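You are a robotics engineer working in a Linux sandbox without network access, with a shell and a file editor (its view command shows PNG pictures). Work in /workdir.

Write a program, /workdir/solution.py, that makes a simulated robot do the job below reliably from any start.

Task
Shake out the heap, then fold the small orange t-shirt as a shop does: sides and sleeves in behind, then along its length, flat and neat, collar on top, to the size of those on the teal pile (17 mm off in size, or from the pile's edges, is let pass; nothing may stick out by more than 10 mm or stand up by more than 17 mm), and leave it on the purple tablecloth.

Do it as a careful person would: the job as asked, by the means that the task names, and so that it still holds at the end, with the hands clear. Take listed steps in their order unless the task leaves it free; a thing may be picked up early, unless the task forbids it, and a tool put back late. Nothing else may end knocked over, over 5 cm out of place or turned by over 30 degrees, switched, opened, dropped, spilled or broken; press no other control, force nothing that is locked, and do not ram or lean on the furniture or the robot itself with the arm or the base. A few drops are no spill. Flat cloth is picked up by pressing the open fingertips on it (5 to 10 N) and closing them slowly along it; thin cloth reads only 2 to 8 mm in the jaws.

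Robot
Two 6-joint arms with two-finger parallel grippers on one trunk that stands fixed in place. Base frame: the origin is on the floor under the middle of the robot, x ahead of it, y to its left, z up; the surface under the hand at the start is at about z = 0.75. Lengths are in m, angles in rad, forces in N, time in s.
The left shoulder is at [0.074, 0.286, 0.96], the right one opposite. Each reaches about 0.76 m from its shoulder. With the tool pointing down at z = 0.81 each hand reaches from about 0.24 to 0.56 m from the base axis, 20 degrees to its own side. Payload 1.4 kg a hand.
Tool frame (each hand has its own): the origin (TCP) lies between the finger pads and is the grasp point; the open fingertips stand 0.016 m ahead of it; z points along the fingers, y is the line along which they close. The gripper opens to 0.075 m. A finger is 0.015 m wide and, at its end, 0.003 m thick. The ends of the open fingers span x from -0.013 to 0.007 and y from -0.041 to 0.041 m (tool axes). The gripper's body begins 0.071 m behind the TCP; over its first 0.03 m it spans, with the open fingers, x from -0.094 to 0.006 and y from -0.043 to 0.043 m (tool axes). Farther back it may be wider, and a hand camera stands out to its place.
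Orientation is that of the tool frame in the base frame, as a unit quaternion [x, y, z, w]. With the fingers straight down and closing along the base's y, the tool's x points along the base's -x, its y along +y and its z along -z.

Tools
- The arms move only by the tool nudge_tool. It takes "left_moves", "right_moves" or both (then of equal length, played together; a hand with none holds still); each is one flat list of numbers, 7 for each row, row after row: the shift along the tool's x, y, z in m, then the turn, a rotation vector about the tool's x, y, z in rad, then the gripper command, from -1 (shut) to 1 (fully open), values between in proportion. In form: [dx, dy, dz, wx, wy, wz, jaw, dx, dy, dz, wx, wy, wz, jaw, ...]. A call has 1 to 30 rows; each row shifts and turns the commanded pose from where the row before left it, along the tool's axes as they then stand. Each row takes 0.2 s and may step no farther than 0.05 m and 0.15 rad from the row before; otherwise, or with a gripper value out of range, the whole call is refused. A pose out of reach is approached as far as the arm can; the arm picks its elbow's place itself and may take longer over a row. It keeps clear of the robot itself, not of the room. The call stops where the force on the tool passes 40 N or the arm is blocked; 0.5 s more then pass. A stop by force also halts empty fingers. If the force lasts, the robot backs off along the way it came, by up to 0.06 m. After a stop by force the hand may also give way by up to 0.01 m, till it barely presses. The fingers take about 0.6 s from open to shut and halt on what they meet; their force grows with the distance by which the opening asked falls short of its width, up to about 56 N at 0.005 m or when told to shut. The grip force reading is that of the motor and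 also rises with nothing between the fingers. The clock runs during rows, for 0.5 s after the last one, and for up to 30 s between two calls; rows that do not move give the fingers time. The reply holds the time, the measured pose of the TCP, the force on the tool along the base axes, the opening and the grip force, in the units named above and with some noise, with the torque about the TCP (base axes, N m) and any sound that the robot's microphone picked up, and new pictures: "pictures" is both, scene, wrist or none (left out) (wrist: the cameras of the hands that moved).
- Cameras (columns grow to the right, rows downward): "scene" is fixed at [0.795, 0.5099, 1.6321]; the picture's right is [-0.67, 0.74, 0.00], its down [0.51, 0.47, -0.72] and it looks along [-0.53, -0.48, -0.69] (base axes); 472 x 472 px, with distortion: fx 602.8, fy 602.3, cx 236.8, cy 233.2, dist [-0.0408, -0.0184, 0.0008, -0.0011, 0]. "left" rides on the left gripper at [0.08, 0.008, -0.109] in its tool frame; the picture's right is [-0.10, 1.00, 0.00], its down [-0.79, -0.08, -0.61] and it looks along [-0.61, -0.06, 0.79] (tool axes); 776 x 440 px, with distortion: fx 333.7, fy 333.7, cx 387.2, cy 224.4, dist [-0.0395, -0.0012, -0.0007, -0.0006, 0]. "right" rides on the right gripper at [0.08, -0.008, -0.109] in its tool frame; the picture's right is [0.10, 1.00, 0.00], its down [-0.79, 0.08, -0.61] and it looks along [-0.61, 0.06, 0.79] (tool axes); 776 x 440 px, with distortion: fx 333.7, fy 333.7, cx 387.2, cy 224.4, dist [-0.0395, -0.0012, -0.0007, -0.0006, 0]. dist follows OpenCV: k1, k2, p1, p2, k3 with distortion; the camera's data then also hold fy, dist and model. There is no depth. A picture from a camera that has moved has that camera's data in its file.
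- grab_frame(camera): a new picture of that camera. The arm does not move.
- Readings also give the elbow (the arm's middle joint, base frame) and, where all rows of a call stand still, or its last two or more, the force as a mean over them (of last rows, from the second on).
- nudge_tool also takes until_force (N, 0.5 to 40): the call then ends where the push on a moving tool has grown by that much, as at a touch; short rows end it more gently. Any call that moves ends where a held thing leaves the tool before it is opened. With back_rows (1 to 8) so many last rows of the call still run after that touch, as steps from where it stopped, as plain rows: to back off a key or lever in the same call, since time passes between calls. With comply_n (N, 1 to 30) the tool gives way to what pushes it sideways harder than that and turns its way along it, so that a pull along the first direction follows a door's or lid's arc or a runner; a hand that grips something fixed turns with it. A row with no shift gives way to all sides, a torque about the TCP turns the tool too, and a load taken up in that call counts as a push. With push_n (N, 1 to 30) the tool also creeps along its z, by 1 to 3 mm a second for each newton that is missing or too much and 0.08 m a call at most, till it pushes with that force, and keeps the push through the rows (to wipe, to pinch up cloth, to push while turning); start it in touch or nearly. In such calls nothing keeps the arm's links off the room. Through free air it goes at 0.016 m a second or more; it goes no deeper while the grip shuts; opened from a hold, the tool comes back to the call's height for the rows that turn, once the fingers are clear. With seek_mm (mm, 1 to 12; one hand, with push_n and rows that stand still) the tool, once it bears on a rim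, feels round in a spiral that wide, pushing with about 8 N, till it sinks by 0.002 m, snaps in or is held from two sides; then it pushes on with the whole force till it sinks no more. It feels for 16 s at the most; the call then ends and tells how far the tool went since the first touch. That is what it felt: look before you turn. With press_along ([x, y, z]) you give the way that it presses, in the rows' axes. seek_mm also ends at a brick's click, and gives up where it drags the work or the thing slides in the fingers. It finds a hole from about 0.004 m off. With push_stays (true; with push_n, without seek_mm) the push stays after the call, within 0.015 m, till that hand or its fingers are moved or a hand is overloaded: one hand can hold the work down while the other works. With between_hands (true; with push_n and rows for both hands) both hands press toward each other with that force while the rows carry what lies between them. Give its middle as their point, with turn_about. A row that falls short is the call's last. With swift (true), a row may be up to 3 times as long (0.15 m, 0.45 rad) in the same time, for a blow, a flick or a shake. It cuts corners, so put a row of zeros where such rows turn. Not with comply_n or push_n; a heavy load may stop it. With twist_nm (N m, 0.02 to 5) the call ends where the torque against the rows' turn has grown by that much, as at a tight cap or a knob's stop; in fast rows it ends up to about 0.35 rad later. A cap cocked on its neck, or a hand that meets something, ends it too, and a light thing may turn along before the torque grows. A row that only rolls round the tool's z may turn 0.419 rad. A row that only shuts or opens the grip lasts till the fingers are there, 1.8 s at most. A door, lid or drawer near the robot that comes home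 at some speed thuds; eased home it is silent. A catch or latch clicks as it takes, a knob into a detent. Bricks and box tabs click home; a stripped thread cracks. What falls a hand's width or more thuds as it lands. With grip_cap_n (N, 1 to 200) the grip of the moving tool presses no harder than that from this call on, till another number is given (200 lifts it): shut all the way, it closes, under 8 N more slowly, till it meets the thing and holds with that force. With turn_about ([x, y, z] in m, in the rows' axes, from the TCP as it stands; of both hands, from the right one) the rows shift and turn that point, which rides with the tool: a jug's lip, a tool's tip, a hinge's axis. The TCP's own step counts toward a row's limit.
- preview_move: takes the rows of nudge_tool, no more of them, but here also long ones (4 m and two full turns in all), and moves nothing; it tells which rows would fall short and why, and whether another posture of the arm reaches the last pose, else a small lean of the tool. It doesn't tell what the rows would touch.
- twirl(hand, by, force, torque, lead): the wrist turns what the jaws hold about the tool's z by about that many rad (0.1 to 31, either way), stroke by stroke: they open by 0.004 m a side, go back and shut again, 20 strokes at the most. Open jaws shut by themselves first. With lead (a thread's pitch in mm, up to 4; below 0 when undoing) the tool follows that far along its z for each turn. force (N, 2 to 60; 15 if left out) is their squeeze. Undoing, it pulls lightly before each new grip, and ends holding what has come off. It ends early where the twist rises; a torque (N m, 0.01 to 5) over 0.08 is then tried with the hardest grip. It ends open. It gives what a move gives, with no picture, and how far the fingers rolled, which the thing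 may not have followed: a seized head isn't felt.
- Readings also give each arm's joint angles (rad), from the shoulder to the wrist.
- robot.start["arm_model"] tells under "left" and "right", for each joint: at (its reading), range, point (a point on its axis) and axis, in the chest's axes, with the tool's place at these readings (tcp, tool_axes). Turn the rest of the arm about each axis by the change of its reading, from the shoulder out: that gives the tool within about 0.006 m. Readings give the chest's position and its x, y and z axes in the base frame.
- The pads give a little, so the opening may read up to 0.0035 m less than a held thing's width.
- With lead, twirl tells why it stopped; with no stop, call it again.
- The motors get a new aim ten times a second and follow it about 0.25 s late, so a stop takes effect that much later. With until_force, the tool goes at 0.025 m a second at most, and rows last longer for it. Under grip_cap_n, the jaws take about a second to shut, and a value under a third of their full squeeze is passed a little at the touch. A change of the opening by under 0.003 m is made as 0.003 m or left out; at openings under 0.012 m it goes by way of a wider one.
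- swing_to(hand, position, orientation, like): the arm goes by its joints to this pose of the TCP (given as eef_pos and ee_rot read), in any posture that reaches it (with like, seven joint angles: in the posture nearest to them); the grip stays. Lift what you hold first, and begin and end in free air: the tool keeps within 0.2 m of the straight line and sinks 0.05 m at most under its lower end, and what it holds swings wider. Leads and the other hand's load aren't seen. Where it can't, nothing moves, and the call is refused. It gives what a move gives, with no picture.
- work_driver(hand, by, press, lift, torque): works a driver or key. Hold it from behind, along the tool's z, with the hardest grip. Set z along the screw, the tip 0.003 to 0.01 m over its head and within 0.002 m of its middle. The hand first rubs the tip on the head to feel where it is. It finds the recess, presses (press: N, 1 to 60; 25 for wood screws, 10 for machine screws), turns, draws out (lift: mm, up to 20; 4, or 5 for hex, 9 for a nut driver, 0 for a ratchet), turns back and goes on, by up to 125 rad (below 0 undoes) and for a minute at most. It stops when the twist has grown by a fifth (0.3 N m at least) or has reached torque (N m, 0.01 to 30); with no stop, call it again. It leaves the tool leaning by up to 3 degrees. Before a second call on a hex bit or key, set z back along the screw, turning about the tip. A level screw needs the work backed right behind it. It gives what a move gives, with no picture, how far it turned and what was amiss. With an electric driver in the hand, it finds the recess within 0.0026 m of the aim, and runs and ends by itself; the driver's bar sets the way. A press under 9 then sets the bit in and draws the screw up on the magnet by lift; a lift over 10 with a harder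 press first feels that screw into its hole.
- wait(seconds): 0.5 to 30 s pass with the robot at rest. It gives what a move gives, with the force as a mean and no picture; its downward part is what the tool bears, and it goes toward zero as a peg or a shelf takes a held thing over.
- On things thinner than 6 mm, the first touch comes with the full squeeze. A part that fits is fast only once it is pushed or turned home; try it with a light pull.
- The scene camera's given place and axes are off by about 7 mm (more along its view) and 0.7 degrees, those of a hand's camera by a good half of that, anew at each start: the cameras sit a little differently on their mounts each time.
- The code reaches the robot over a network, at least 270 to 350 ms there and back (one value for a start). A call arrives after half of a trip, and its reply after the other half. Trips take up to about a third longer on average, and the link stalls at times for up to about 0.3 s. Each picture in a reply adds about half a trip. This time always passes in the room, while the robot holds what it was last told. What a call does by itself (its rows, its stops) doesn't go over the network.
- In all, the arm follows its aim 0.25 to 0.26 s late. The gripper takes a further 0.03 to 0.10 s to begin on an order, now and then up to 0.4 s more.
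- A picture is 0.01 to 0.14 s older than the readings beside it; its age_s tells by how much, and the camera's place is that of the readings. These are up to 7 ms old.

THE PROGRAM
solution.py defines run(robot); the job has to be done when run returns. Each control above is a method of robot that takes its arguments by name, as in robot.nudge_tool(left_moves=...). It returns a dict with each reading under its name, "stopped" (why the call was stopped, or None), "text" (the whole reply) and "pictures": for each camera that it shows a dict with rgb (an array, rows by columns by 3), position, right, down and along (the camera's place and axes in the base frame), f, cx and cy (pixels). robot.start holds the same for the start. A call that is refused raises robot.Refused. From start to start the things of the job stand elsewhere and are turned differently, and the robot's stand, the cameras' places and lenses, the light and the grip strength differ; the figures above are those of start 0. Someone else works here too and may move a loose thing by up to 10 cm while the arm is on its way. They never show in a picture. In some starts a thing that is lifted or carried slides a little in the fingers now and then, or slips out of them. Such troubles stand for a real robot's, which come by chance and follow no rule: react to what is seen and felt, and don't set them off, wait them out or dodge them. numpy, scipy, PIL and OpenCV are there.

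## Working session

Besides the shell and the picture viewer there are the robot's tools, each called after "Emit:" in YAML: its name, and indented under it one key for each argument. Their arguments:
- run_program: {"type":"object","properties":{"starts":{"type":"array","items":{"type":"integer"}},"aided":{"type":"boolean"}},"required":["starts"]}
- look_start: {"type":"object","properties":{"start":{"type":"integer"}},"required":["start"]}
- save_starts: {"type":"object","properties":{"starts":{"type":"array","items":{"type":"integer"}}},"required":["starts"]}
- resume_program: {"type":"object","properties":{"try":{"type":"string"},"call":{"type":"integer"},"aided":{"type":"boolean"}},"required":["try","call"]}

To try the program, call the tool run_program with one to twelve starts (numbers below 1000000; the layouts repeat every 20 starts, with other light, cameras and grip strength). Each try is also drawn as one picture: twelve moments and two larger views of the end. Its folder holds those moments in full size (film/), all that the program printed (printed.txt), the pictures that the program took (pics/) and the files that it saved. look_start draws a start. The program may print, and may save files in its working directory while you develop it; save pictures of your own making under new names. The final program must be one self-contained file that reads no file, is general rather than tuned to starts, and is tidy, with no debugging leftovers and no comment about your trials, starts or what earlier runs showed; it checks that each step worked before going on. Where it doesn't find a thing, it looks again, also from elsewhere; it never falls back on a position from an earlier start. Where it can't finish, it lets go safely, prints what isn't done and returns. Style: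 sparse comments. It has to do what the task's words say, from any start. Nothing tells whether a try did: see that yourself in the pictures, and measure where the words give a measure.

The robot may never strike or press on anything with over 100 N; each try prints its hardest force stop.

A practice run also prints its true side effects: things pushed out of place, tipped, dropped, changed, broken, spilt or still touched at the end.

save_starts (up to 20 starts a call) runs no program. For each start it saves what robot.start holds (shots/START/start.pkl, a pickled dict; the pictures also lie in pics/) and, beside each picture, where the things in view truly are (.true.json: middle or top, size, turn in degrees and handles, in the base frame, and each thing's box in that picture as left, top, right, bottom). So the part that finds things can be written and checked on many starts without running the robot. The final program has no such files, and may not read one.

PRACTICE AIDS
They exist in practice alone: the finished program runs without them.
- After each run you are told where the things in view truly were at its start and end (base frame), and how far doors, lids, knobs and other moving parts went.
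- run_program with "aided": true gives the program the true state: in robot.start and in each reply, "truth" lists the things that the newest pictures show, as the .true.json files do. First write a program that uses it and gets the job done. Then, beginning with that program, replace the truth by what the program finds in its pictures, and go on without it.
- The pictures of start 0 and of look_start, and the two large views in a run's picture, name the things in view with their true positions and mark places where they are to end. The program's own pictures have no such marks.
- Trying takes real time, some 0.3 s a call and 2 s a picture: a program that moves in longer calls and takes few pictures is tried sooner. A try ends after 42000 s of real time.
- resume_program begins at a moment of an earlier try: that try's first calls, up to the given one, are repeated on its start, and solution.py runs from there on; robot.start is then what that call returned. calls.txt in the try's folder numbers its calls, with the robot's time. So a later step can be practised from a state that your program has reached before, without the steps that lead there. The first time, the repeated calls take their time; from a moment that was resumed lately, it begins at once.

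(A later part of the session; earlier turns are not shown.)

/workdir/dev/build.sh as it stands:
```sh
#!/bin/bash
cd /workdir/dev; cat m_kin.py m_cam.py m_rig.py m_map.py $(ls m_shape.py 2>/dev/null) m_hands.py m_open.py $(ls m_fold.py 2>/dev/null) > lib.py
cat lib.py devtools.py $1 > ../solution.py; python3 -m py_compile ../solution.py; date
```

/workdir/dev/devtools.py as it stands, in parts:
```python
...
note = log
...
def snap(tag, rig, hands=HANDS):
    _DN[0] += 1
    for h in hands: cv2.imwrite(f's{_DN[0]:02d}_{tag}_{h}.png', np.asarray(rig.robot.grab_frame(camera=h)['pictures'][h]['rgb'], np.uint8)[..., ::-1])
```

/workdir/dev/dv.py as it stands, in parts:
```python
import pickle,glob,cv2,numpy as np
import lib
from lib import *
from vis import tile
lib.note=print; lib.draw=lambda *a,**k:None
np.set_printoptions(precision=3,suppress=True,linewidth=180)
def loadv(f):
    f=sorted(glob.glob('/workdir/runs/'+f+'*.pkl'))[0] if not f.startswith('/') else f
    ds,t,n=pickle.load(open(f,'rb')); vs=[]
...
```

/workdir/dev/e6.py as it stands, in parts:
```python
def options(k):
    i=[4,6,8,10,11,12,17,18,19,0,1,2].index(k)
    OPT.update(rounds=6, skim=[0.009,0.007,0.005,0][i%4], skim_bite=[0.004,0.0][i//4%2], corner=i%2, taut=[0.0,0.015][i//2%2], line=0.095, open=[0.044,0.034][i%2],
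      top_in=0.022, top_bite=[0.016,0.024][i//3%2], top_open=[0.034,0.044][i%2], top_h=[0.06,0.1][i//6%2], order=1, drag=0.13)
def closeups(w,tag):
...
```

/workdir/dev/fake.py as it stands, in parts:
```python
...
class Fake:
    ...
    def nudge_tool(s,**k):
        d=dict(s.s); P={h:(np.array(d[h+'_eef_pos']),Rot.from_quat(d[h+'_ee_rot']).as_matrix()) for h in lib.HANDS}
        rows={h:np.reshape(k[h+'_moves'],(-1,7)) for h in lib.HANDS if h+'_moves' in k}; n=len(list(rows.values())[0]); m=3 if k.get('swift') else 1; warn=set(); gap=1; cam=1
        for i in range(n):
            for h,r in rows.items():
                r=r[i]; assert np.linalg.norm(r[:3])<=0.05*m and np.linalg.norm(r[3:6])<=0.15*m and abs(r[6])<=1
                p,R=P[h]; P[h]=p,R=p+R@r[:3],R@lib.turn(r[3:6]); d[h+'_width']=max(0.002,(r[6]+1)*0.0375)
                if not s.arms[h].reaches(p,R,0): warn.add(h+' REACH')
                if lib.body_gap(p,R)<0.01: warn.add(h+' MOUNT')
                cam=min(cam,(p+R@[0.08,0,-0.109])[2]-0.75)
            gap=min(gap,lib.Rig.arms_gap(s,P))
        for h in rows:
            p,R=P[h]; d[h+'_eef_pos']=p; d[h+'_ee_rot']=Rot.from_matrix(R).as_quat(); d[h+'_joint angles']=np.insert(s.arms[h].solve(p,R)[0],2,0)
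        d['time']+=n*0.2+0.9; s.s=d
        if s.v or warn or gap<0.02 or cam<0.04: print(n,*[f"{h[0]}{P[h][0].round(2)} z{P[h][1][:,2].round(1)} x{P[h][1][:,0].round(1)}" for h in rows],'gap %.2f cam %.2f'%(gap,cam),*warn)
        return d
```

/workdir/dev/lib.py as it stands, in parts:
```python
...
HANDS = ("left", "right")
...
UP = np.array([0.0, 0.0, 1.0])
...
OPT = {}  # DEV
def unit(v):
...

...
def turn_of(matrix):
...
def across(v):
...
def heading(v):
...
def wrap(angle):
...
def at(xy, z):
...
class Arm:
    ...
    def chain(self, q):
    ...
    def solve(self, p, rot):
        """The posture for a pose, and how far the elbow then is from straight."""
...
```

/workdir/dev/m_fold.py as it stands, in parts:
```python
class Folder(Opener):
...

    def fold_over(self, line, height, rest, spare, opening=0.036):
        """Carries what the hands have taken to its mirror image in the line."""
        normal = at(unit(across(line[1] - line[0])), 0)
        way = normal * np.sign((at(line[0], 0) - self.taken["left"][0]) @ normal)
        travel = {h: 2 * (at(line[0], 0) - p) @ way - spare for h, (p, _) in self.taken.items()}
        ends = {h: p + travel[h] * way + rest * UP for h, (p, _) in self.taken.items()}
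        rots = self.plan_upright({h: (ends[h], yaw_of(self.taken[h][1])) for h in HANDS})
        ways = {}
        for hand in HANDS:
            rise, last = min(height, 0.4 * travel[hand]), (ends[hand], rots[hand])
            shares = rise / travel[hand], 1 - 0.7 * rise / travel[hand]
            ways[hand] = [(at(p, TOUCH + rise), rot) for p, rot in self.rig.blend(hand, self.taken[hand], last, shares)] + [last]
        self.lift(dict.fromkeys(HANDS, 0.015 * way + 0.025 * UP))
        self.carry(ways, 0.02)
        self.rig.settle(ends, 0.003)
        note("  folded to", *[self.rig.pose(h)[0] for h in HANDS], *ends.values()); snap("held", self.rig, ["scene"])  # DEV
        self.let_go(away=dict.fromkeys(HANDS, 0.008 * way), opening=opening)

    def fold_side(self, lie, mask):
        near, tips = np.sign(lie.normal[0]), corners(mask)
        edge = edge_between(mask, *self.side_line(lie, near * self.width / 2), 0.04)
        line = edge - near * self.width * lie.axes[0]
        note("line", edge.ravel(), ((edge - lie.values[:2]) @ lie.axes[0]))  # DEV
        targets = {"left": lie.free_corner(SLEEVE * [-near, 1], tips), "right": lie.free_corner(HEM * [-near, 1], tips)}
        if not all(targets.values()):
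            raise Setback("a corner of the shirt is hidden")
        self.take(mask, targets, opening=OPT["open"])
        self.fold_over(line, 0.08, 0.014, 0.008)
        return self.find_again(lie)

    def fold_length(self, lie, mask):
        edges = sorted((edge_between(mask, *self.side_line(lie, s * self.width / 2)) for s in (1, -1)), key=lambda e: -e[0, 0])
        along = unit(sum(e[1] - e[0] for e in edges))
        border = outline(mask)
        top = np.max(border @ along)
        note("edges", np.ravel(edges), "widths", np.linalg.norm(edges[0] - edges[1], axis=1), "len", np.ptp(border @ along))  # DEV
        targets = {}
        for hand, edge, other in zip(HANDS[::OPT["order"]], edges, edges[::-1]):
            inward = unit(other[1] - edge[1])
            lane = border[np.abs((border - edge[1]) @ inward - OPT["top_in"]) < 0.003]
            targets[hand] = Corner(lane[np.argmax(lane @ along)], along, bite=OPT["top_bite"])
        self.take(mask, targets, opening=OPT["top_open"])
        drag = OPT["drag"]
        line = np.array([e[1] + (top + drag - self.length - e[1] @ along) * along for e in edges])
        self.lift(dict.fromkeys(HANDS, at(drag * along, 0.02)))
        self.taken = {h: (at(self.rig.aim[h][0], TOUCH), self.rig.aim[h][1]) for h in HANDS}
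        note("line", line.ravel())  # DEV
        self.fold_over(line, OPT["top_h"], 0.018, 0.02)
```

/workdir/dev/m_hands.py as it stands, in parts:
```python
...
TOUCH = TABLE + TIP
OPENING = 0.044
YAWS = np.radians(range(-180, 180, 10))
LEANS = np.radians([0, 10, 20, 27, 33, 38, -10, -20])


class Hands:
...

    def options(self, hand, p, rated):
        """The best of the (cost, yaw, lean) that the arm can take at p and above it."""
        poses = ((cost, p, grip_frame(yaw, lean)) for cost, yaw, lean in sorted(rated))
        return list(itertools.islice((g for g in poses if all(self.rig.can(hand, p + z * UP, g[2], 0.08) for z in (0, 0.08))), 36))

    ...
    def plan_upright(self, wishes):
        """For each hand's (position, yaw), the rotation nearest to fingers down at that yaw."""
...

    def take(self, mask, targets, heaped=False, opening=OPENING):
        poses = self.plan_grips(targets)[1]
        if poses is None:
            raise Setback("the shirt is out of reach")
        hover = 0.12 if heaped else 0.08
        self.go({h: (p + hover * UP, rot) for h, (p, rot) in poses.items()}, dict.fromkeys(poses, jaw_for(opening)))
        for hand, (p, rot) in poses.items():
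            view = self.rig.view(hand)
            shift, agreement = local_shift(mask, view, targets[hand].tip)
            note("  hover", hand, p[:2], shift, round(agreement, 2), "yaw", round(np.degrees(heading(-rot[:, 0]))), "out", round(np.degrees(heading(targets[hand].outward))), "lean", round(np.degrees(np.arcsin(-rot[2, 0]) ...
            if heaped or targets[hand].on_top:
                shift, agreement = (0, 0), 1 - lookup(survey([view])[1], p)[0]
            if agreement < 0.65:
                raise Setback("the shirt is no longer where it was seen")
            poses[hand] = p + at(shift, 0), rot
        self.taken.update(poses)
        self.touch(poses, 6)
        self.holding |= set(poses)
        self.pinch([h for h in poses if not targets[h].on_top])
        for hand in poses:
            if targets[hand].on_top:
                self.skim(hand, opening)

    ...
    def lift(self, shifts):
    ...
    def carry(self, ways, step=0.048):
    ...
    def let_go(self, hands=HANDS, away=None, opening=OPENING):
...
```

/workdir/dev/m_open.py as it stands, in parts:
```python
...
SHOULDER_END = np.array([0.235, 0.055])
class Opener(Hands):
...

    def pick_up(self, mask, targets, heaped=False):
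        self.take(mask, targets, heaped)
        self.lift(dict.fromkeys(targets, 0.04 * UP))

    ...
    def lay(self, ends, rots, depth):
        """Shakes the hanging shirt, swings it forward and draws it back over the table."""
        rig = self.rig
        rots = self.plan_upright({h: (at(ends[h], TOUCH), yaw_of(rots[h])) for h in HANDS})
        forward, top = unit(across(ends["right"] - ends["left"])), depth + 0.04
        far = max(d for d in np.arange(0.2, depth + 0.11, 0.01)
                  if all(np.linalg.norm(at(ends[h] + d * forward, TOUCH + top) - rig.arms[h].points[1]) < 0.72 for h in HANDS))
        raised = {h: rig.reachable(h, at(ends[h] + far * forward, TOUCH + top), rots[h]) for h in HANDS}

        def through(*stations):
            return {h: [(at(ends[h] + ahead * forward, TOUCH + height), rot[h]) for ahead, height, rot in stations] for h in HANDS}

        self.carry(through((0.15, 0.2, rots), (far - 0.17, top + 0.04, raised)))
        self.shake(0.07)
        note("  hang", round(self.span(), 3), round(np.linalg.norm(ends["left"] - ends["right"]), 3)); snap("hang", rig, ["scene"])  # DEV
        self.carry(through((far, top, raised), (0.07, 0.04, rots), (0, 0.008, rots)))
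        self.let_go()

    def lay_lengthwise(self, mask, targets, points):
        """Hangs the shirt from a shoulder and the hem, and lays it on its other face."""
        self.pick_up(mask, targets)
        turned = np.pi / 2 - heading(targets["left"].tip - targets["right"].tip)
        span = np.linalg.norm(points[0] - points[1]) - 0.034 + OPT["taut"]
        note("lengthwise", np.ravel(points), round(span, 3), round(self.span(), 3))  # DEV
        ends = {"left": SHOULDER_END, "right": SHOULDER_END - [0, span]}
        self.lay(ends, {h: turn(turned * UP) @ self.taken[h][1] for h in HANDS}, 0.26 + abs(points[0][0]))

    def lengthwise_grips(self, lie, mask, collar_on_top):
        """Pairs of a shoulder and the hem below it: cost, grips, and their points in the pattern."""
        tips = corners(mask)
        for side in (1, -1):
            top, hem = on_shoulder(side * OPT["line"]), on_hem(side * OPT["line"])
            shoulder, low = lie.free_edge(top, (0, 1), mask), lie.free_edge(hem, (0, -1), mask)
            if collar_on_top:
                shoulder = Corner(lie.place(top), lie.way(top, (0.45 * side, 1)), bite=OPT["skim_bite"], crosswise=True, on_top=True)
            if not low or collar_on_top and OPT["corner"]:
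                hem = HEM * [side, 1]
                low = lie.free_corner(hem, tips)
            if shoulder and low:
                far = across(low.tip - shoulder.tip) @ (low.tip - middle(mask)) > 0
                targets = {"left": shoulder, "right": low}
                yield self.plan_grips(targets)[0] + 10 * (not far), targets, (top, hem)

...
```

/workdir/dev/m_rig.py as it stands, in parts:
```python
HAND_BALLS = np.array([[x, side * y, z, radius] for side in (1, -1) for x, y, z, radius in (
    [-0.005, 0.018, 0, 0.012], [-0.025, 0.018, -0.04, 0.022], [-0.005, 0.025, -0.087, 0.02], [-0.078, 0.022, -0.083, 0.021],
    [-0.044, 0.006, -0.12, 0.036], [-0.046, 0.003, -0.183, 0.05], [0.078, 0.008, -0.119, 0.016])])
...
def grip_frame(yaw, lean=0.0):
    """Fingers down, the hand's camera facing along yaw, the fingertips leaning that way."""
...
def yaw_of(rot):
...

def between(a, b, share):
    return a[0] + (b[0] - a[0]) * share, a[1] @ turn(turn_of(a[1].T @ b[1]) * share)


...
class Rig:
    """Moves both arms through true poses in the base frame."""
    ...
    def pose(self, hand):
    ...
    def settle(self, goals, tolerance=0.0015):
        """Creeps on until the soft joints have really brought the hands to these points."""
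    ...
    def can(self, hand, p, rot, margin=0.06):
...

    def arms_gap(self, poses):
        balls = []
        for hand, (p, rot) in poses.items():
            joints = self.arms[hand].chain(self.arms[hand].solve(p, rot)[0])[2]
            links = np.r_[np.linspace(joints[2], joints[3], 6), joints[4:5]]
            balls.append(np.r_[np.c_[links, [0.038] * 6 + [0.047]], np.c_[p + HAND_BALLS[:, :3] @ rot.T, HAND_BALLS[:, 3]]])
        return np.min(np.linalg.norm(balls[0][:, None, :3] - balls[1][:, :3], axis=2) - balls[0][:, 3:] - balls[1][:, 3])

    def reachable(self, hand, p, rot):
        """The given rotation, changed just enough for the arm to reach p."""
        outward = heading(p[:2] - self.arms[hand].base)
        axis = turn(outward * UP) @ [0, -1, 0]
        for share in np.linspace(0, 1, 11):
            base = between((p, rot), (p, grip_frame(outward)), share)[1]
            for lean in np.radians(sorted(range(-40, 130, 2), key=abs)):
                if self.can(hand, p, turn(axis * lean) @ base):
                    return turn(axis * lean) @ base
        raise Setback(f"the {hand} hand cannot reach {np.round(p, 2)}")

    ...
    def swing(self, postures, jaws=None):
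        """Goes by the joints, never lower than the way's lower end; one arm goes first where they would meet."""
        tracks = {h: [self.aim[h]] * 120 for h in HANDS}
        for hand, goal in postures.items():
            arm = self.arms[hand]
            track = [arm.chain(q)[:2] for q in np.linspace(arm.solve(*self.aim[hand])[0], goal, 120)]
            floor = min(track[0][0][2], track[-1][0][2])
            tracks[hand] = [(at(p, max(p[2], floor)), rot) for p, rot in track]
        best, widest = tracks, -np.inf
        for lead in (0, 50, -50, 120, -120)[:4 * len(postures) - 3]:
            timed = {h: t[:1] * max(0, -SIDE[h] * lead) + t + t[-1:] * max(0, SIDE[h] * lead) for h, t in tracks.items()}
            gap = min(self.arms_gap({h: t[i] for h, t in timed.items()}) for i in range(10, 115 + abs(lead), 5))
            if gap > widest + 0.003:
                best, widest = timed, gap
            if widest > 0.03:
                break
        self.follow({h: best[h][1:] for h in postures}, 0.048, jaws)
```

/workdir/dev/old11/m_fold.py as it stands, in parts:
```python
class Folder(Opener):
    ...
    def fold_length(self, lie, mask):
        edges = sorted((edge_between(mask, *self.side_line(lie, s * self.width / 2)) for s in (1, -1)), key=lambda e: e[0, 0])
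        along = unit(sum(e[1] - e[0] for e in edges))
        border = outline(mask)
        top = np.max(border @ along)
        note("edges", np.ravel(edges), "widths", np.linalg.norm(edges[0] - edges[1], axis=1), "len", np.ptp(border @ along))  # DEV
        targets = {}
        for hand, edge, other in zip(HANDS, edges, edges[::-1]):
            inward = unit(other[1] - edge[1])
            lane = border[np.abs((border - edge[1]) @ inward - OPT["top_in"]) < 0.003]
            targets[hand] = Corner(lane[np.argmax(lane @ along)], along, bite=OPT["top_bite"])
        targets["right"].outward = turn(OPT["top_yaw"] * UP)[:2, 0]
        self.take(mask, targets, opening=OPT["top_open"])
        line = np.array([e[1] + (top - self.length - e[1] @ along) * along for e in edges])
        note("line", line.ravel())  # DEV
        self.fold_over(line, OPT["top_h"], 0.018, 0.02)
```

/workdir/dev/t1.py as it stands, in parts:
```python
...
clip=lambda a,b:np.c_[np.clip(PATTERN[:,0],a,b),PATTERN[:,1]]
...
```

```bash
cd /workdir/dev; cat > ed.py <<'E'
def sub(f,a,b):
    s=open(f).read(); assert s.count(a)==1,(f,a,s.count(a)); open(f,'w').write(s.replace(a,b))
def span(f,a,b,new):
    s=open(f).read(); i=s.index(a); j=s.index(b,i+1) if b else len(s); open(f,'w').write(s[:i]+new+s[j:])
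E
python3 - <<'E'
from ed import *
span('m_hands.py','    def options(','    def take(','''    def options(self, hand, corner, later):
        """The best ways to set the fingers on a corner: cost, and the poses there, above it and at the later points."""
        rig, p, found = self.rig, at(corner.grip, TOUCH), []
        for cost, skew, lean in GRIP_STYLES:
            rot = grip_frame(corner.yaw + skew, lean)
            poses = [(p, rot), (p + 0.08 * UP, rot)]
            if len(found) < 40 and all(rig.can(hand, *pose, 0.08) for pose in poses):
                poses += [(q, rig.reachable(hand, q, rot)) for q in later]
                found.append((cost + max(turn_of(r.T @ rot) ** 2 @ [1, 0.5, 2] for _, r in poses), poses))
        return found

    def plan_grips(self, targets, later=None):
        rig = self.rig
        options = [[(cost, poses[0], np.array([rig.balls(h, *pose) for pose in poses]))
                    for cost, poses in self.options(h, corner, later[h] if later else ())] for h, corner in targets.items()]
        options += [[(0, None, rig.balls(h, *rig.aim[h]))] for h in self.holding]
        best = np.inf, None
        for choice in itertools.product(*options):
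            costs, poses, balls = zip(*choice)
            gap = gap_between(*balls) if len(balls) == 2 else 1
            cost = sum(costs) + 25 * max(0, 0.05 - gap)
            if gap > 0.02 and cost < best[0]:
                best = cost, dict(zip(targets, poses))
        return best

''')
sub('m_hands.py','''YAWS = np.radians(range(-180, 180, 10))
LEANS = np.radians([0, 10, 20, 27, 33, 38, -10, -20])
''','''GRIP_STYLES = sorted((np.sin(skew) ** 2 + 0.2 * (abs(skew) > 1.6) + lean ** 2, skew, lean)
                     for skew in np.radians(range(-180, 180, 10)) for lean in np.radians([0, 10, 20, 27, 33, 38, -10, -20]))
''')
sub('m_hands.py','''    def take(self, mask, targets, heaped=False, opening=OPENING):
        poses = self.plan_grips(targets)[1]''','''    def take(self, mask, targets, later=None, heaped=False, opening=OPENING):
        poses = self.plan_grips(targets, later)[1]''')
span('m_rig.py','    def arms_gap','    def reachable','''    def balls(self, hand, p, rot):
        """Centres and radii of balls that enclose the forearm and the hand."""
        joints = self.arms[hand].chain(self.arms[hand].solve(p, rot)[0])[2]
        links = np.r_[np.linspace(joints[2], joints[3], 6), joints[4:5]]
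        return np.r_[np.c_[links, [0.038] * 6 + [0.047]], np.c_[p + HAND_BALLS[:, :3] @ rot.T, HAND_BALLS[:, 3]]]

''')
sub('m_rig.py','self.arms_gap({h: t[i] for h, t in timed.items()})','gap_between(*(self.balls(h, *t[i]) for h, t in timed.items()))')
sub('m_rig.py','''def between(''','''def gap_between(a, b):
    a, b = a[..., None, :], b[..., None, :, :]
    return np.min(np.linalg.norm(a[..., :3] - b[..., :3], axis=-1) - a[..., 3] - b[..., 3])


def between(''')
sub('fake.py','lib.Rig.arms_gap(s,P)','lib.gap_between(*(lib.Rig.balls(s,h,*P[h]) for h in P))')
sub('m_open.py','''    def pick_up(self, mask, targets, heaped=False):
        self.take(mask, targets, heaped)''','''    def pick_up(self, mask, targets, later=None, heaped=False):
        self.take(mask, targets, later, heaped)''')
sub('m_open.py','''        rots = self.plan_upright({h: (at(ends[h], TOUCH), yaw_of(rots[h])) for h in HANDS})
''','''        rots = {h: rig.reachable(h, at(ends[h], TOUCH), rots[h]) for h in HANDS}
''')
span('m_open.py','''        self.pick_up(mask, targets)
        turned''','    def lengthwise_grips','''        turned = wrap(np.pi / 2 - heading(targets["left"].tip - targets["right"].tip))
        span = np.linalg.norm(points[0] - points[1]) - 0.034 + OPT["taut"]
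        ends = {"left": SHOULDER_END, "right": SHOULDER_END - [0, span]}
        self.pick_up(mask, targets, {h: [at(ends[h], TOUCH)] for h in HANDS} if abs(turned) < 0.5 else None)
        note("lengthwise", np.ravel(points), round(span, 3), round(self.span(), 3))  # DEV
        rots = {h: grip_frame(np.clip(yaw_of(self.taken[h][1]) + turned, -1.8, 1.8)) for h in HANDS}
        self.lay(ends, rots, 0.26 + abs(points[0][0]))

''')
span('m_fold.py','    def fold_over','    def fold_side','''    def fold_over(self, mask, targets, line, height, rest, spare, drag=0.0, opening=0.036):
        """Carries the corners to their mirror images in the line, after drawing the shirt back to make room."""
        normal = unit(across(line[1] - line[0]))
        way = normal * np.sign((line[0] - targets["left"].grip) @ normal)

        def arc(grip):
            travel = 2 * (line[0] - grip) @ way - spare
            rise = min(height, 0.4 * travel)
            stations = (0, 0.02), (rise, rise), (travel / 2, rise), (travel - 0.7 * rise, rise), (travel, rest)
            return [at(grip + (ahead - drag) * way, TOUCH + z) for ahead, z in stations]

        self.take(mask, targets, {h: arc(c.grip) for h, c in targets.items()}, opening=opening)
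        ways = {h: [(point, rot) for point in arc(p[:2])] for h, (p, rot) in self.taken.items()}
        self.lift(dict.fromkeys(HANDS, 0.02 * UP))
        self.carry(ways, 0.02)
        self.rig.settle({h: ways[h][-1][0] for h in HANDS}, 0.003)
        note("  folded to", *[self.rig.pose(h)[0] for h in HANDS], *[ways[h][-1][0] for h in HANDS]); snap("held", self.rig, ["scene"])  # DEV
        self.let_go(away=dict.fromkeys(HANDS, 0.008 * way), opening=opening)

''')
sub('m_fold.py','''        self.take(mask, targets, opening=OPT["open"])
        self.fold_over(line, 0.08, 0.014, 0.008)''','''        self.fold_over(mask, targets, line, 0.08, 0.014, 0.008, opening=OPT["open"])''')
span('m_fold.py','''        self.take(mask, targets, opening=OPT["top_open"])''',None,'''        line = np.array([e[1] + (top - self.length - e[1] @ along) * along for e in edges])
        note("line", line.ravel())  # DEV
        self.fold_over(mask, targets, line, OPT["top_h"], 0.018, 0.02, OPT["drag"], OPT["top_open"])
''')
E
./build.sh e6.py; python3 t1.py 4 "" v | tail -66 | grep -v "^[1-5] " | cut -c1-170;  for o in "order=1,drag=0.16" "order=-1,drag=0.03" "order=-1,drag=0.08"; do echo "== $o"; python3 t1.py 4 $o v | sed -n '/^edges/,$p' | head -14 | grep -v "^[1345] "| cut -c1-170; done;  python3 t1.py 10 "" | cut -c1-170
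```

```text
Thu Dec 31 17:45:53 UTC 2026
  skim at [ 0.    -0.     0.009]
  skimmed [ 0.    -0.     0.009] 0.002
lengthwise [ 0.095 -0.019  0.095 -0.42 ] 0.367 0.195
23 l[0.52 0.05 1.2 ] z[ 1.  -0.2 -0.2] x[ 0.2  1.  -0.1] r[ 0.52 -0.31  1.2 ] z[ 0.9 -0.  -0.4] x[-0.1  0.9 -0.3] gap 0.02 cam 0.11
6 l[0.52 0.05 1.2 ] z[ 1.  -0.2 -0.2] x[ 0.2  1.  -0.1] r[ 0.52 -0.31  1.2 ] z[ 0.9 -0.  -0.4] x[-0.1  0.9 -0.3] gap 0.19 cam 0.39
  hang 0.367 0.367
17 l[0.24 0.05 0.77] z[-0.2  0.2 -1. ] x[0.2 1.  0.2] r[ 0.23 -0.31  0.77] z[-0.  0. -1.] x[-0.3  0.9  0. ] gap 0.12 cam 0.13
29 l[0.43 0.22 1.3 ] z[ 0.5 -0.7 -0.4] x[-0.1 -0.5  0.8] r[ 0.35 -0.36  1.11] z[ 0.6  0.6 -0.6] x[0.6 0.2 0.8] gap 0.13 cam 0.22
look 0.999 creased True print True open 0 [0.32  0.09  0.    3.142 0.095]
12 l[0.41 0.06 0.85] z[-0.1 -0.2 -1. ] x[-0.3 -0.9  0.2] r[ 0.42 -0.31  0.85] z[ 0.  0. -1.] x[-0.  1.  0.] gap 0.20 cam 0.21
  hover left [0.415 0.055] [0. 0.] 1 yaw 70 out 90 lean -10
  hover right [ 0.415 -0.313] [0. 0.] 1 yaw -90 out -90 lean 0
lengthwise [ 0.095 -0.019  0.095 -0.42 ] 0.367 0.368
14 l[0.52 0.05 1.2 ] z[ 0.9 -0.2 -0.2] x[-0.3 -0.9 -0.2] r[ 0.53 -0.31  1.2 ] z[ 0.9 -0.  -0.4] x[ 0.  1. -0.] gap 0.18 cam 0.21
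6 l[0.52 0.05 1.2 ] z[ 0.9 -0.2 -0.2] x[-0.3 -0.9 -0.2] r[ 0.53 -0.31  1.2 ] z[ 0.9 -0.  -0.4] x[ 0.  1. -0.] gap 0.21 cam 0.39
  hang 0.367 0.367
17 l[0.23 0.05 0.77] z[-0.1  0.2 -1. ] x[-0.5 -0.8 -0.1] r[ 0.24 -0.31  0.77] z[ 0.  0. -1.] x[-0.  1.  0.] gap 0.16 cam 0.12
14 l[0.43 0.22 1.3 ] z[ 0.5 -0.7 -0.4] x[-0.1 -0.5  0.8] r[ 0.35 -0.36  1.11] z[ 0.6  0.6 -0.6] x[0.6 0.2 0.8] gap 0.17 cam 0.23
look 0.999 creased True print False open 0 [0.32  0.09  0.    3.142 0.095]
line [ 0.226 -0.33   0.226  0.06 ] [-0.094 -0.094]
19 l[ 0.55 -0.02  0.85] z[ 0.5 -0.2 -0.8] x[-0.8  0.3 -0.5] r[ 0.46 -0.32  0.85] z[ 0.  0. -1.] x[-0.7  0.7 -0. ] gap 0.21 cam 0.14
  hover left [ 0.553 -0.018] [0. 0.] 1 yaw -18 out 12 lean 33
  hover right [ 0.464 -0.318] [0. 0.] 1 yaw -45 out -45 lean 0
18 l[ 0.28 -0.02  0.78] z[ 0.1  0.3 -1. ] x[-0.9  0.5  0.1] r[ 0.37 -0.32  0.78] z[ 0.  0. -1.] x[-0.7  0.7  0. ] gap 0.08 cam 0.09
  folded to [ 0.285 -0.018  0.78 ] [ 0.374 -0.318  0.78 ] [ 0.285 -0.018  0.78 ] [ 0.374 -0.318  0.78 ]
21 l[0.43 0.22 1.3 ] z[ 0.5 -0.7 -0.4] x[-0.1 -0.5  0.8] r[ 0.35 -0.36  1.11] z[ 0.6  0.6 -0.6] x[0.6 0.2 0.8] gap 0.09 cam 0.23
again 1.0 [0.321 0.09  0.001]
edges [ 0.416 -0.33   0.416  0.06   0.226 -0.33   0.226  0.06 ] widths [0.19 0.19] len 0.428
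line [ 0.416 -0.131  0.226 -0.131]
30 l[0.49 0.16 1.13] z[ 0.3 -0.7 -0.7] x[-0.  -0.7  0.7] r[ 0.31 -0.02  0.89] z[-0.1  0.3 -1. ] x[-0.6 -0.8 -0.2] gap 0.14 cam 0.23
13 l[0.39 0.07 0.85] z[-0.1 -0.3 -0.9] x[-0.2 -0.9  0.3] r[0.25 0.07 0.85] z[-0.   0.2 -1. ] x[ 0.2 -1.  -0.2] gap 0.05 cam 0.19
  hover left [0.392 0.066] [0. 0.] 1 yaw 80 out 90 lean -20
  hover right [0.25  0.066] [0. 0.] 1 yaw 100 out 90 lean 10
27 l[ 0.39 -0.18  0.78] z[-0.1 -0.3 -0.9] x[-0.4 -0.9  0.3] r[ 0.25 -0.18  0.78] z[-0.   0.2 -1. ] x[ 0.2 -1.  -0.2] gap 0.05 cam 0.12
  folded to [ 0.392 -0.178  0.784] [ 0.25  -0.178  0.784] [ 0.392 -0.178  0.784] [ 0.25  -0.178  0.784]
30 l[0.43 0.22 1.3 ] z[ 0.5 -0.7 -0.4] x[-0.1 -0.5  0.8] r[ 0.29 -0.23  1.  ] z[ 0.2  0.6 -0.8] x[-0.6  0.7  0.3] gap 0.03 cam 0.21
14 l[0.43 0.22 1.3 ] z[ 0.5 -0.7 -0.4] x[-0.1 -0.5  0.8] r[ 0.35 -0.36  1.11] z[ 0.6  0.6 -0.6] x[0.6 0.2 0.8] gap 0.49 cam 0.37
30 l[0.32 0.02 0.99] z[ 0.1 -0.  -1. ] x[-0.5  0.8 -0.1] r[ 0.32 -0.27  0.99] z[-0.1 -0.2 -1. ] x[-0.5 -0.8  0.2] gap 0.05 cam 0.34
 {'lies_open': 0, 'neck': [0, 0, 1]}
13.191016028 217.3999999999999
== order=1,drag=0.16
edges [ 0.416 -0.33   0.416  0.06   0.226 -0.33   0.226  0.06 ] widths [0.19 0.19] len 0.428
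line [ 0.416 -0.131  0.226 -0.131]
30 l[0.47 0.1  1.  ] z[ 0.2 -0.5 -0.9] x[-0.  -0.9  0.5] r[0.25 0.07 0.85] z[ 0.1  0.3 -0.9] x[-0.2 -0.9 -0.3] gap 0.12 cam 0.17
  hover left [0.392 0.066] [0. 0.] 1 yaw 80 out 90 lean -10
  hover right [0.25  0.066] [0. 0.] 1 yaw 80 out 90 lean 20
29 l[ 0.39 -0.15  0.78] z[-0.  -0.2 -1. ] x[-0.4 -0.9  0.2] r[ 0.25 -0.15  0.78] z[ 0.1  0.3 -0.9] x[-0.2 -0.9 -0.3] gap 0.05 cam 0.11
  folded to [ 0.392 -0.148  0.784] [ 0.25  -0.148  0.784] [ 0.392 -0.148  0.784] [ 0.25  -0.148  0.784]
== order=-1,drag=0.03
edges [ 0.416 -0.33   0.416  0.06   0.226 -0.33   0.226  0.06 ] widths [0.19 0.19] len 0.428
line [ 0.416 -0.131  0.226 -0.131]
27 l[0.25 0.07 0.85] z[-0.  -0.3 -0.9] x[-0.   0.9 -0.3] r[0.39 0.07 0.85] z[-0.1  0.2 -1. ] x[-0.3  0.9  0.2] gap 0.04 cam 0.17
  hover right [0.392 0.066] [0. 0.] 1 yaw -70 out 90 lean -10
  hover left [0.25  0.066] [0. 0.] 1 yaw -90 out 90 lean 20
22 l[ 0.25 -0.28  0.78] z[ 0.1 -0.5 -0.9] x[ 0.   0.9 -0.5] r[ 0.39 -0.28  0.78] z[-0.1  0.2 -1. ] x[-0.3  0.9  0.2] gap 0.05 cam 0.09
  folded to [ 0.25  -0.278  0.784] [ 0.392 -0.278  0.784] [ 0.25  -0.278  0.784] [ 0.392 -0.278  0.784]
30 l[0.44 0.22 1.3 ] z[ 0.5 -0.8 -0.4] x[-0.2 -0.6  0.8] r[ 0.35 -0.36  1.11] z[ 0.6  0.6 -0.6] x[0.6 0.2 0.8] gap 0.04 cam 0.15
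== order=-1,drag=0.08
edges [ 0.416 -0.33   0.416  0.06   0.226 -0.33   0.226  0.06 ] widths [0.19 0.19] len 0.428
line [ 0.416 -0.131  0.226 -0.131]
27 l[0.25 0.07 0.85] z[-0.  -0.2 -1. ] x[-0.   1.  -0.2] r[0.39 0.07 0.85] z[-0.1  0.2 -1. ] x[-0.3  0.9  0.2] gap 0.03 cam 0.19
  hover right [0.392 0.066] [0. 0.] 1 yaw -70 out 90 lean -10
  hover left [0.25  0.066] [0. 0.] 1 yaw -90 out 90 lean 10
25 l[ 0.25 -0.23  0.78] z[ 0.1 -0.3 -0.9] x[ 0.   0.9 -0.3] r[ 0.39 -0.23  0.78] z[-0.1  0.2 -1. ] x[-0.3  0.9  0.2] gap 0.05 cam 0.11
  folded to [ 0.25  -0.228  0.784] [ 0.392 -0.228  0.784] [ 0.25  -0.228  0.784] [ 0.392 -0.228  0.784]
30 l[0.45 0.19 1.28] z[ 0.5 -0.8 -0.4] x[-0.3 -0.6  0.7] r[ 0.35 -0.36  1.11] z[ 0.6  0.6 -0.6] x[0.6 0.2 0.8] gap 0.05 cam 0.18
calibrated 0 [0. 0. 0. 0. 0. 0.] [0. 0. 0. 0. 0. 0.]
look 0.191 creased True print False open 0 [ 0.292 -0.118  3.692  1.101 -0.197]
  hover right [0.334 0.223] [0. 0.] 1 yaw 104 out 104 lean 38
  hover left [0.435 0.104] [0. 0.] 1 yaw 74 out 74 lean 0
span 0.47
  hang 0.47 0.47
look 1.0 creased True print False open 0 [ 0.14  -0.225  1.671  1.571 -0.115]
  hover left [0.239 0.022] [0. 0.] 1 yaw -58 out 122 lean -10
  hover right [ 0.561 -0.327] [0. 0.] 1 yaw -40 out -40 lean 10
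span 0.47
  hang 0.47 0.47
look 0.911 creased True print False open 0 [ 0.027 -0.089  0.962  2.26  -0.212]
  hover left [ 0.491 -0.147] [0. 0.] 1 yaw -36 out 44 lean 38
  hover right [ 0.275 -0.448] [0. 0.] 1 yaw -75 out -75 lean 0
lengthwise [-0.095 -0.019 -0.155 -0.42 ] 0.386 0.37
  hang 0.386 0.386
look 0.999 creased True print True open 0 [0.32  0.09  0.    3.142 0.095]
  hover left [0.415 0.055] [0. 0.] 1 yaw 70 out 90 lean -10
  hover right [ 0.415 -0.313] [0. 0.] 1 yaw -90 out -90 lean 0
lengthwise [ 0.095 -0.019  0.095 -0.42 ] 0.382 0.368
  hang 0.382 0.382
look 0.999 creased True print False open 0 [0.32  0.09  0.    3.142 0.095]
line [ 0.226 -0.33   0.226  0.06 ] [-0.094 -0.094]
  hover left [ 0.553 -0.018] [0. 0.] 1 yaw -18 out 12 lean 33
  hover right [ 0.464 -0.318] [0. 0.] 1 yaw -45 out -45 lean 0
  folded to [ 0.285 -0.018  0.78 ] [ 0.374 -0.318  0.78 ] [ 0.285 -0.018  0.78 ] [ 0.374 -0.318  0.78 ]
again 1.0 [0.321 0.09  0.001]
edges [ 0.416 -0.33   0.416  0.06   0.226 -0.33   0.226  0.06 ] widths [0.19 0.19] len 0.428
line [ 0.416 -0.131  0.226 -0.131]
  hover left [0.392 0.058] [0. 0.] 1 yaw 80 out 90 lean -20
  hover right [0.25  0.058] [0. 0.] 1 yaw 100 out 90 lean 10
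  folded to [ 0.392 -0.17   0.784] [ 0.25  -0.17   0.784] [ 0.392 -0.17   0.784] [ 0.25  -0.17   0.784]
 {'lies_open': 0, 'neck': [0, 0, 1]}
13.8846528 237.5999999999999
```

```bash
cd /workdir/dev; sed -i 's/order=1, drag=0.13)/order=[-1,1][i%3==2], drag=[0.04,0.13][i%3==2])/; s/rounds=6/rounds=5/' e6.py; sed -i 's/OPT.update(rounds=5,/OPT.update(rounds=5+(i%4==3),/' e6.py; head -5 e6.py; ./build.sh e6.py; python3 t1.py 8 "" | tail -4
```

```text
def options(k):
    i=[4,6,8,10,11,12,17,18,19,0,1,2].index(k)
    OPT.update(rounds=5+(i%4==3), skim=[0.009,0.007,0.005,0][i%4], skim_bite=[0.004,0.0][i//4%2], corner=i%2, taut=[0.0,0.015][i//2%2], line=0.095, open=[0.044,0.034][i%2],
      top_in=0.022, top_bite=[0.016,0.024][i//3%2], top_open=[0.034,0.044][i%2], top_h=[0.06,0.1][i//6%2], order=[-1,1][i%3==2], drag=[0.04,0.13][i%3==2])
def closeups(w,tag):
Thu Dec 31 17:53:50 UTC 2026
  hover right [0.25  0.066] [0. 0.] 1 yaw 100 out 90 lean 10
  folded to [ 0.392 -0.178  0.784] [ 0.25  -0.178  0.784] [ 0.392 -0.178  0.784] [ 0.25  -0.178  0.784]
 {'lies_open': 0, 'neck': [0, 0, 1]}
13.567296778 217.3999999999999
```

Emit:
run_program:
  starts: [4,6,8,10,11,12,17,18,19,0,1,2]
  aided: true

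```text
start 4: the program ran to its end; ended at 396 s after 186 calls; force stops 0; side effects: none; picture: runs/012_start4/film.png
truly, at the start (base frame, m): purple tablecloth top [0.48, -0.14, 0.75], turned -90.0 degrees; small orange t-shirt middle [0.375, 0.148, 0.784], its own corners (two of the hem, then the upper outer ends) [[0.305, 0.14, 0.752], [0.363, 0.151, 0.751], [0.409, 0.051, 0.751], [0.323, 0.224, 0.751]], the middle of its top edge [0.463, 0.126, 0.752], 19% lying open; folded teal t-shirt middle [0.686, 0.072, 0.781], turned -62.0 degrees; folded teal t-shirt middle [0.688, 0.06, 0.76], turned -64.0 degrees
truly, at the end (base frame, m): purple tablecloth top [0.48, -0.14, 0.75], turned -90.0 degrees; small orange t-shirt middle [0.308, -0.236, 0.764], its own corners (two of the hem, then the upper outer ends) [[0.341, -0.06, 0.752], [0.384, -0.092, 0.756], [0.388, -0.322, 0.763], [0.386, -0.257, 0.758]], the middle of its top edge [0.286, -0.347, 0.778], 39% lying open

start 6: the program ran to its end; ended at 334 s after 162 calls; force stops 0; side effects: none; picture: runs/012_start6/film.png
truly, at the start (base frame, m): purple tablecloth top [0.48, -0.14, 0.75], turned -90.0 degrees; small orange t-shirt middle [0.375, 0.148, 0.784], its own corners (two of the hem, then the upper outer ends) [[0.305, 0.14, 0.752], [0.363, 0.151, 0.751], [0.409, 0.051, 0.751], [0.323, 0.224, 0.751]], the middle of its top edge [0.463, 0.126, 0.752], 19% lying open; folded teal t-shirt middle [0.664, 0.122, 0.781], turned -77.0 degrees; folded teal t-shirt middle [0.666, 0.12, 0.76], turned -79.0 degrees
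truly, at the end (base frame, m): purple tablecloth top [0.48, -0.14, 0.75], turned -90.0 degrees; small orange t-shirt middle [0.356, -0.103, 0.757], its own corners (two of the hem, then the upper outer ends) [[0.486, -0.317, 0.752], [0.29, -0.328, 0.764], [0.41, 0.009, 0.761], [0.492, -0.003, 0.751]], the middle of its top edge [0.307, 0.073, 0.752], 65% lying open; folded teal t-shirt middle [0.666, 0.12, 0.76], turned -79.0 degrees; folded teal t-shirt middle [0.664, 0.122, 0.781], turned -77.0 degrees

start 8: the program ran to its end; ended at 233 s after 112 calls; force stops 0; side effects: none; picture: runs/012_start8/film.png
truly, at the start (base frame, m): purple tablecloth top [0.48, -0.14, 0.75], turned -90.0 degrees; small orange t-shirt middle [0.375, 0.148, 0.784], its own corners (two of the hem, then the upper outer ends) [[0.305, 0.14, 0.752], [0.363, 0.151, 0.751], [0.409, 0.051, 0.751], [0.323, 0.224, 0.751]], the middle of its top edge [0.463, 0.126, 0.752], 19% lying open
truly, at the end (base frame, m): purple tablecloth top [0.48, -0.14, 0.75], turned -90.0 degrees; small orange t-shirt middle [0.302, -0.111, 0.759], its own corners (two of the hem, then the upper outer ends) [[0.372, -0.319, 0.766], [0.285, -0.332, 0.758], [0.349, -0.008, 0.77], [0.249, -0.004, 0.784]], the middle of its top edge [0.293, 0.078, 0.752], 46% lying open

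start 10: the program ran to its end; ended at 335 s after 148 calls; force stops 0; side effects: none; picture: runs/012_start10/film.png
truly, at the start (base frame, m): purple tablecloth top [0.48, -0.14, 0.75], turned -90.0 degrees; small orange t-shirt middle [0.375, 0.148, 0.784], its own corners (two of the hem, then the upper outer ends) [[0.305, 0.14, 0.752], [0.363, 0.151, 0.751], [0.409, 0.051, 0.751], [0.323, 0.224, 0.751]], the middle of its top edge [0.463, 0.126, 0.752], 19% lying open; folded teal t-shirt middle [0.661, 0.094, 0.781], turned -106.0 degrees; folded teal t-shirt middle [0.657, 0.086, 0.76], turned -109.0 degrees
truly, at the end (base frame, m): purple tablecloth top [0.48, -0.14, 0.75], turned -90.0 degrees; small orange t-shirt middle [0.34, -0.172, 0.757], its own corners (two of the hem, then the upper outer ends) [[0.505, -0.305, 0.755], [0.24, -0.435, 0.756], [0.445, -0.168, 0.752], [0.443, 0.016, 0.77]], the middle of its top edge [0.26, 0.009, 0.751], 61% lying open; folded teal t-shirt middle [0.657, 0.086, 0.76], turned -109.0 degrees; bagged beige trousers middle [0.652, -0.673, 0.779], turned -103.0 degrees; folded teal t-shirt middle [0.68, 0.095, 0.781], turned -110.0 degrees; folded sarong middle [0.653, -0.674, 0.759], turned -103.0 degrees

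start 11: the program ran to its end; ended at 289 s after 137 calls; force stops 0; side effects: none; picture: runs/012_start11/film.png
truly, at the start (base frame, m): purple tablecloth top [0.48, -0.14, 0.75], turned -90.0 degrees; small orange t-shirt middle [0.375, 0.148, 0.784], its own corners (two of the hem, then the upper outer ends) [[0.305, 0.14, 0.752], [0.363, 0.151, 0.751], [0.409, 0.051, 0.751], [0.323, 0.224, 0.751]], the middle of its top edge [0.463, 0.126, 0.752], 19% lying open; folded teal t-shirt middle [0.669, 0.161, 0.781], turned -76.0 degrees; folded teal t-shirt middle [0.671, 0.159, 0.76], turned -79.0 degrees
truly, at the end (base frame, m): purple tablecloth top [0.48, -0.14, 0.75], turned -90.0 degrees; small orange t-shirt middle [0.324, -0.081, 0.756], its own corners (two of the hem, then the upper outer ends) [[0.236, -0.309, 0.76], [0.399, -0.294, 0.763], [0.536, 0.036, 0.758], [0.359, 0.013, 0.757]], the middle of its top edge [0.281, 0.106, 0.753], 66% lying open; folded teal t-shirt middle [0.671, 0.159, 0.76], turned -79.0 degrees; folded teal t-shirt middle [0.669, 0.161, 0.781], turned -76.0 degrees

start 12: the program ran to its end; ended at 333 s after 163 calls; force stops 0; side effects: tee child is still touched; picture: runs/012_start12/film.png
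truly, at the start (base frame, m): purple tablecloth top [0.48, -0.14, 0.75], turned -90.0 degrees; small orange t-shirt middle [0.375, 0.148, 0.784], its own corners (two of the hem, then the upper outer ends) [[0.305, 0.14, 0.752], [0.363, 0.151, 0.751], [0.409, 0.051, 0.751], [0.323, 0.224, 0.751]], the middle of its top edge [0.463, 0.126, 0.752], 19% lying open; folded teal t-shirt middle [0.665, 0.121, 0.781], turned -70.0 degrees; folded teal t-shirt middle [0.667, 0.115, 0.76], turned -73.0 degrees
truly, at the end (base frame, m): purple tablecloth top [0.48, -0.14, 0.75], turned -90.0 degrees; small orange t-shirt middle [0.362, -0.201, 0.756], its own corners (two of the hem, then the upper outer ends) [[0.578, -0.328, 0.763], [0.55, -0.025, 0.784], [0.257, 0.033, 0.762], [0.286, -0.457, 0.77]], the middle of its top edge [0.335, -0.206, 0.756], 74% lying open; folded teal t-shirt middle [0.667, 0.115, 0.76], turned -73.0 degrees; folded teal t-shirt middle [0.665, 0.121, 0.781], turned -70.0 degrees
truly, parts that move: perfume bottle trigger turns from 0 (shut) to 16 (open) degrees: -0 at the start, -0 to -0 on the way, -0 at the end

start 17: the program ran to its end; ended at 331 s after 149 calls; force stops 0; side effects: none; picture: runs/012_start17/film.png
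truly, at the start (base frame, m): purple tablecloth top [0.48, -0.14, 0.75], turned -90.0 degrees; small orange t-shirt middle [0.375, 0.148, 0.784], its own corners (two of the hem, then the upper outer ends) [[0.305, 0.14, 0.752], [0.363, 0.151, 0.751], [0.409, 0.051, 0.751], [0.323, 0.224, 0.751]], the middle of its top edge [0.463, 0.126, 0.752], 19% lying open; folded teal t-shirt middle [0.649, 0.114, 0.781], turned -89.0 degrees; folded teal t-shirt middle [0.648, 0.106, 0.76], turned -92.0 degrees
truly, at the end (base frame, m): purple tablecloth top [0.48, -0.14, 0.75], turned -90.0 degrees; small orange t-shirt middle [0.332, -0.097, 0.756], its own corners (two of the hem, then the upper outer ends) [[0.147, -0.306, 0.755], [0.441, -0.317, 0.752], [0.55, 0.021, 0.771], [0.342, -0.022, 0.757]], the middle of its top edge [0.295, 0.091, 0.756], 74% lying open; folded teal t-shirt middle [0.648, 0.106, 0.76], turned -92.0 degrees; folded teal t-shirt middle [0.649, 0.114, 0.781], turned -89.0 degrees

start 18: the program ran to its end; ended at 331 s after 159 calls; force stops 0; side effects: none; picture: runs/012_start18/film.png
truly, at the start (base frame, m): purple tablecloth top [0.48, -0.14, 0.75], turned -90.0 degrees; small orange t-shirt middle [0.375, 0.148, 0.784], its own corners (two of the hem, then the upper outer ends) [[0.305, 0.14, 0.752], [0.363, 0.151, 0.751], [0.409, 0.051, 0.751], [0.323, 0.224, 0.751]], the middle of its top edge [0.463, 0.126, 0.752], 19% lying open; folded teal t-shirt middle [0.659, 0.101, 0.781], turned -118.0 degrees; folded teal t-shirt middle [0.652, 0.099, 0.76], turned -121.0 degrees
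truly, at the end (base frame, m): purple tablecloth top [0.48, -0.14, 0.75], turned -90.0 degrees; small orange t-shirt middle [0.331, -0.252, 0.763], its own corners (two of the hem, then the upper outer ends) [[0.351, -0.312, 0.759], [0.319, -0.304, 0.756], [0.376, -0.308, 0.763], [0.278, -0.273, 0.759]], the middle of its top edge [0.331, -0.366, 0.752], 27% lying open; folded teal t-shirt middle [0.652, 0.099, 0.76], turned -121.0 degrees; folded teal t-shirt middle [0.659, 0.101, 0.781], turned -118.0 degrees; bagged beige trousers middle [0.652, -0.673, 0.779], turned -103.0 degrees; folded sarong middle [0.653, -0.674, 0.759], turned -103.0 degrees; open laundry bag middle [0.665, -0.677, 0.771]
truly, parts that move: perfume bottle trigger turns from 0 (shut) to 16 (open) degrees: -0 at the start, -0 to -0 on the way, -0 at the end

start 19: the program ran to its end; ended at 326 s after 147 calls; force stops 0; side effects: none; picture: runs/012_start19/film.png
truly, at the start (base frame, m): purple tablecloth top [0.48, -0.14, 0.75], turned -90.0 degrees; small orange t-shirt middle [0.375, 0.148, 0.784], its own corners (two of the hem, then the upper outer ends) [[0.305, 0.14, 0.752], [0.363, 0.151, 0.751], [0.409, 0.051, 0.751], [0.323, 0.224, 0.751]], the middle of its top edge [0.463, 0.126, 0.752], 19% lying open; folded teal t-shirt middle [0.682, 0.119, 0.781], turned -72.0 degrees; folded teal t-shirt middle [0.684, 0.114, 0.76], turned -74.0 degrees
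truly, at the end (base frame, m): purple tablecloth top [0.48, -0.14, 0.75], turned -90.0 degrees; small orange t-shirt middle [0.34, -0.083, 0.756], its own corners (two of the hem, then the upper outer ends) [[0.172, -0.305, 0.756], [0.445, -0.29, 0.763], [0.552, 0.042, 0.758], [0.347, -0.002, 0.757]], the middle of its top edge [0.297, 0.105, 0.752], 72% lying open

start 0: the program ran to its end; ended at 304 s after 135 calls; force stops 0; side effects: none; picture: runs/012_start0/film.png
truly, at the start (base frame, m): purple tablecloth top [0.48, -0.14, 0.75], turned -90.0 degrees; small orange t-shirt middle [0.365, 0.132, 0.784], its own corners (two of the hem, then the upper outer ends) [[0.435, 0.139, 0.752], [0.377, 0.129, 0.751], [0.331, 0.229, 0.751], [0.417, 0.056, 0.751]], the middle of its top edge [0.277, 0.154, 0.752], 20% lying open
truly, at the end (base frame, m): purple tablecloth top [0.48, -0.14, 0.75], turned -90.0 degrees; small orange t-shirt middle [0.364, -0.109, 0.756], its own corners (two of the hem, then the upper outer ends) [[0.265, -0.329, 0.757], [0.45, -0.333, 0.752], [0.577, -0.013, 0.76], [0.38, 0.013, 0.761]], the middle of its top edge [0.335, 0.085, 0.752], 72% lying open
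truly, parts that move: perfume bottle trigger turns from 0 (shut) to 16 (open) degrees: -0 at the start, -0 to -0 on the way, -0 at the end

start 1: the program ran to its end; ended at 308 s after 142 calls; force stops 0; side effects: none; picture: runs/012_start1/film.png
truly, at the start (base frame, m): purple tablecloth top [0.48, -0.14, 0.75], turned -90.0 degrees; small orange t-shirt middle [0.365, 0.132, 0.784], its own corners (two of the hem, then the upper outer ends) [[0.435, 0.139, 0.752], [0.377, 0.129, 0.751], [0.331, 0.229, 0.751], [0.417, 0.056, 0.751]], the middle of its top edge [0.277, 0.154, 0.752], 20% lying open; folded teal t-shirt middle [0.711, 0.139, 0.781], turned -102.0 degrees; folded teal t-shirt middle [0.707, 0.128, 0.76], turned -104.0 degrees
truly, at the end (base frame, m): purple tablecloth top [0.48, -0.14, 0.75], turned -90.0 degrees; small orange t-shirt middle [0.335, -0.095, 0.755], its own corners (two of the hem, then the upper outer ends) [[0.473, -0.307, 0.752], [0.278, -0.328, 0.758], [0.368, 0.006, 0.76], [0.535, 0.03, 0.758]], the middle of its top edge [0.296, 0.086, 0.753], 74% lying open

start 2: the program ran to its end; ended at 378 s after 174 calls; force stops 0; side effects: none; picture: runs/012_start2/film.png
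truly, at the start (base frame, m): purple tablecloth top [0.48, -0.14, 0.75], turned -90.0 degrees; small orange t-shirt middle [0.365, 0.132, 0.784], its own corners (two of the hem, then the upper outer ends) [[0.435, 0.139, 0.752], [0.377, 0.129, 0.751], [0.331, 0.229, 0.751], [0.417, 0.056, 0.751]], the middle of its top edge [0.277, 0.154, 0.752], 20% lying open; folded teal t-shirt middle [0.711, 0.134, 0.781], turned -94.0 degrees; folded teal t-shirt middle [0.709, 0.122, 0.76], turned -96.0 degrees
truly, at the end (base frame, m): small orange t-shirt middle [0.36, -0.172, 0.757], its own corners (two of the hem, then the upper outer ends) [[0.461, -0.202, 0.767], [0.283, -0.443, 0.757], [0.558, -0.278, 0.76], [0.225, 0.024, 0.755]], the middle of its top edge [0.453, -0.034, 0.752], 58% lying open; bagged beige trousers middle [0.652, -0.673, 0.779], turned -103.0 degrees; folded sarong middle [0.653, -0.674, 0.759], turned -103.0 degrees
truly, parts that move: perfume bottle trigger turns from 0 (shut) to 16 (open) degrees: -0 at the start, -0 to -0 on the way, -0 at the end
```

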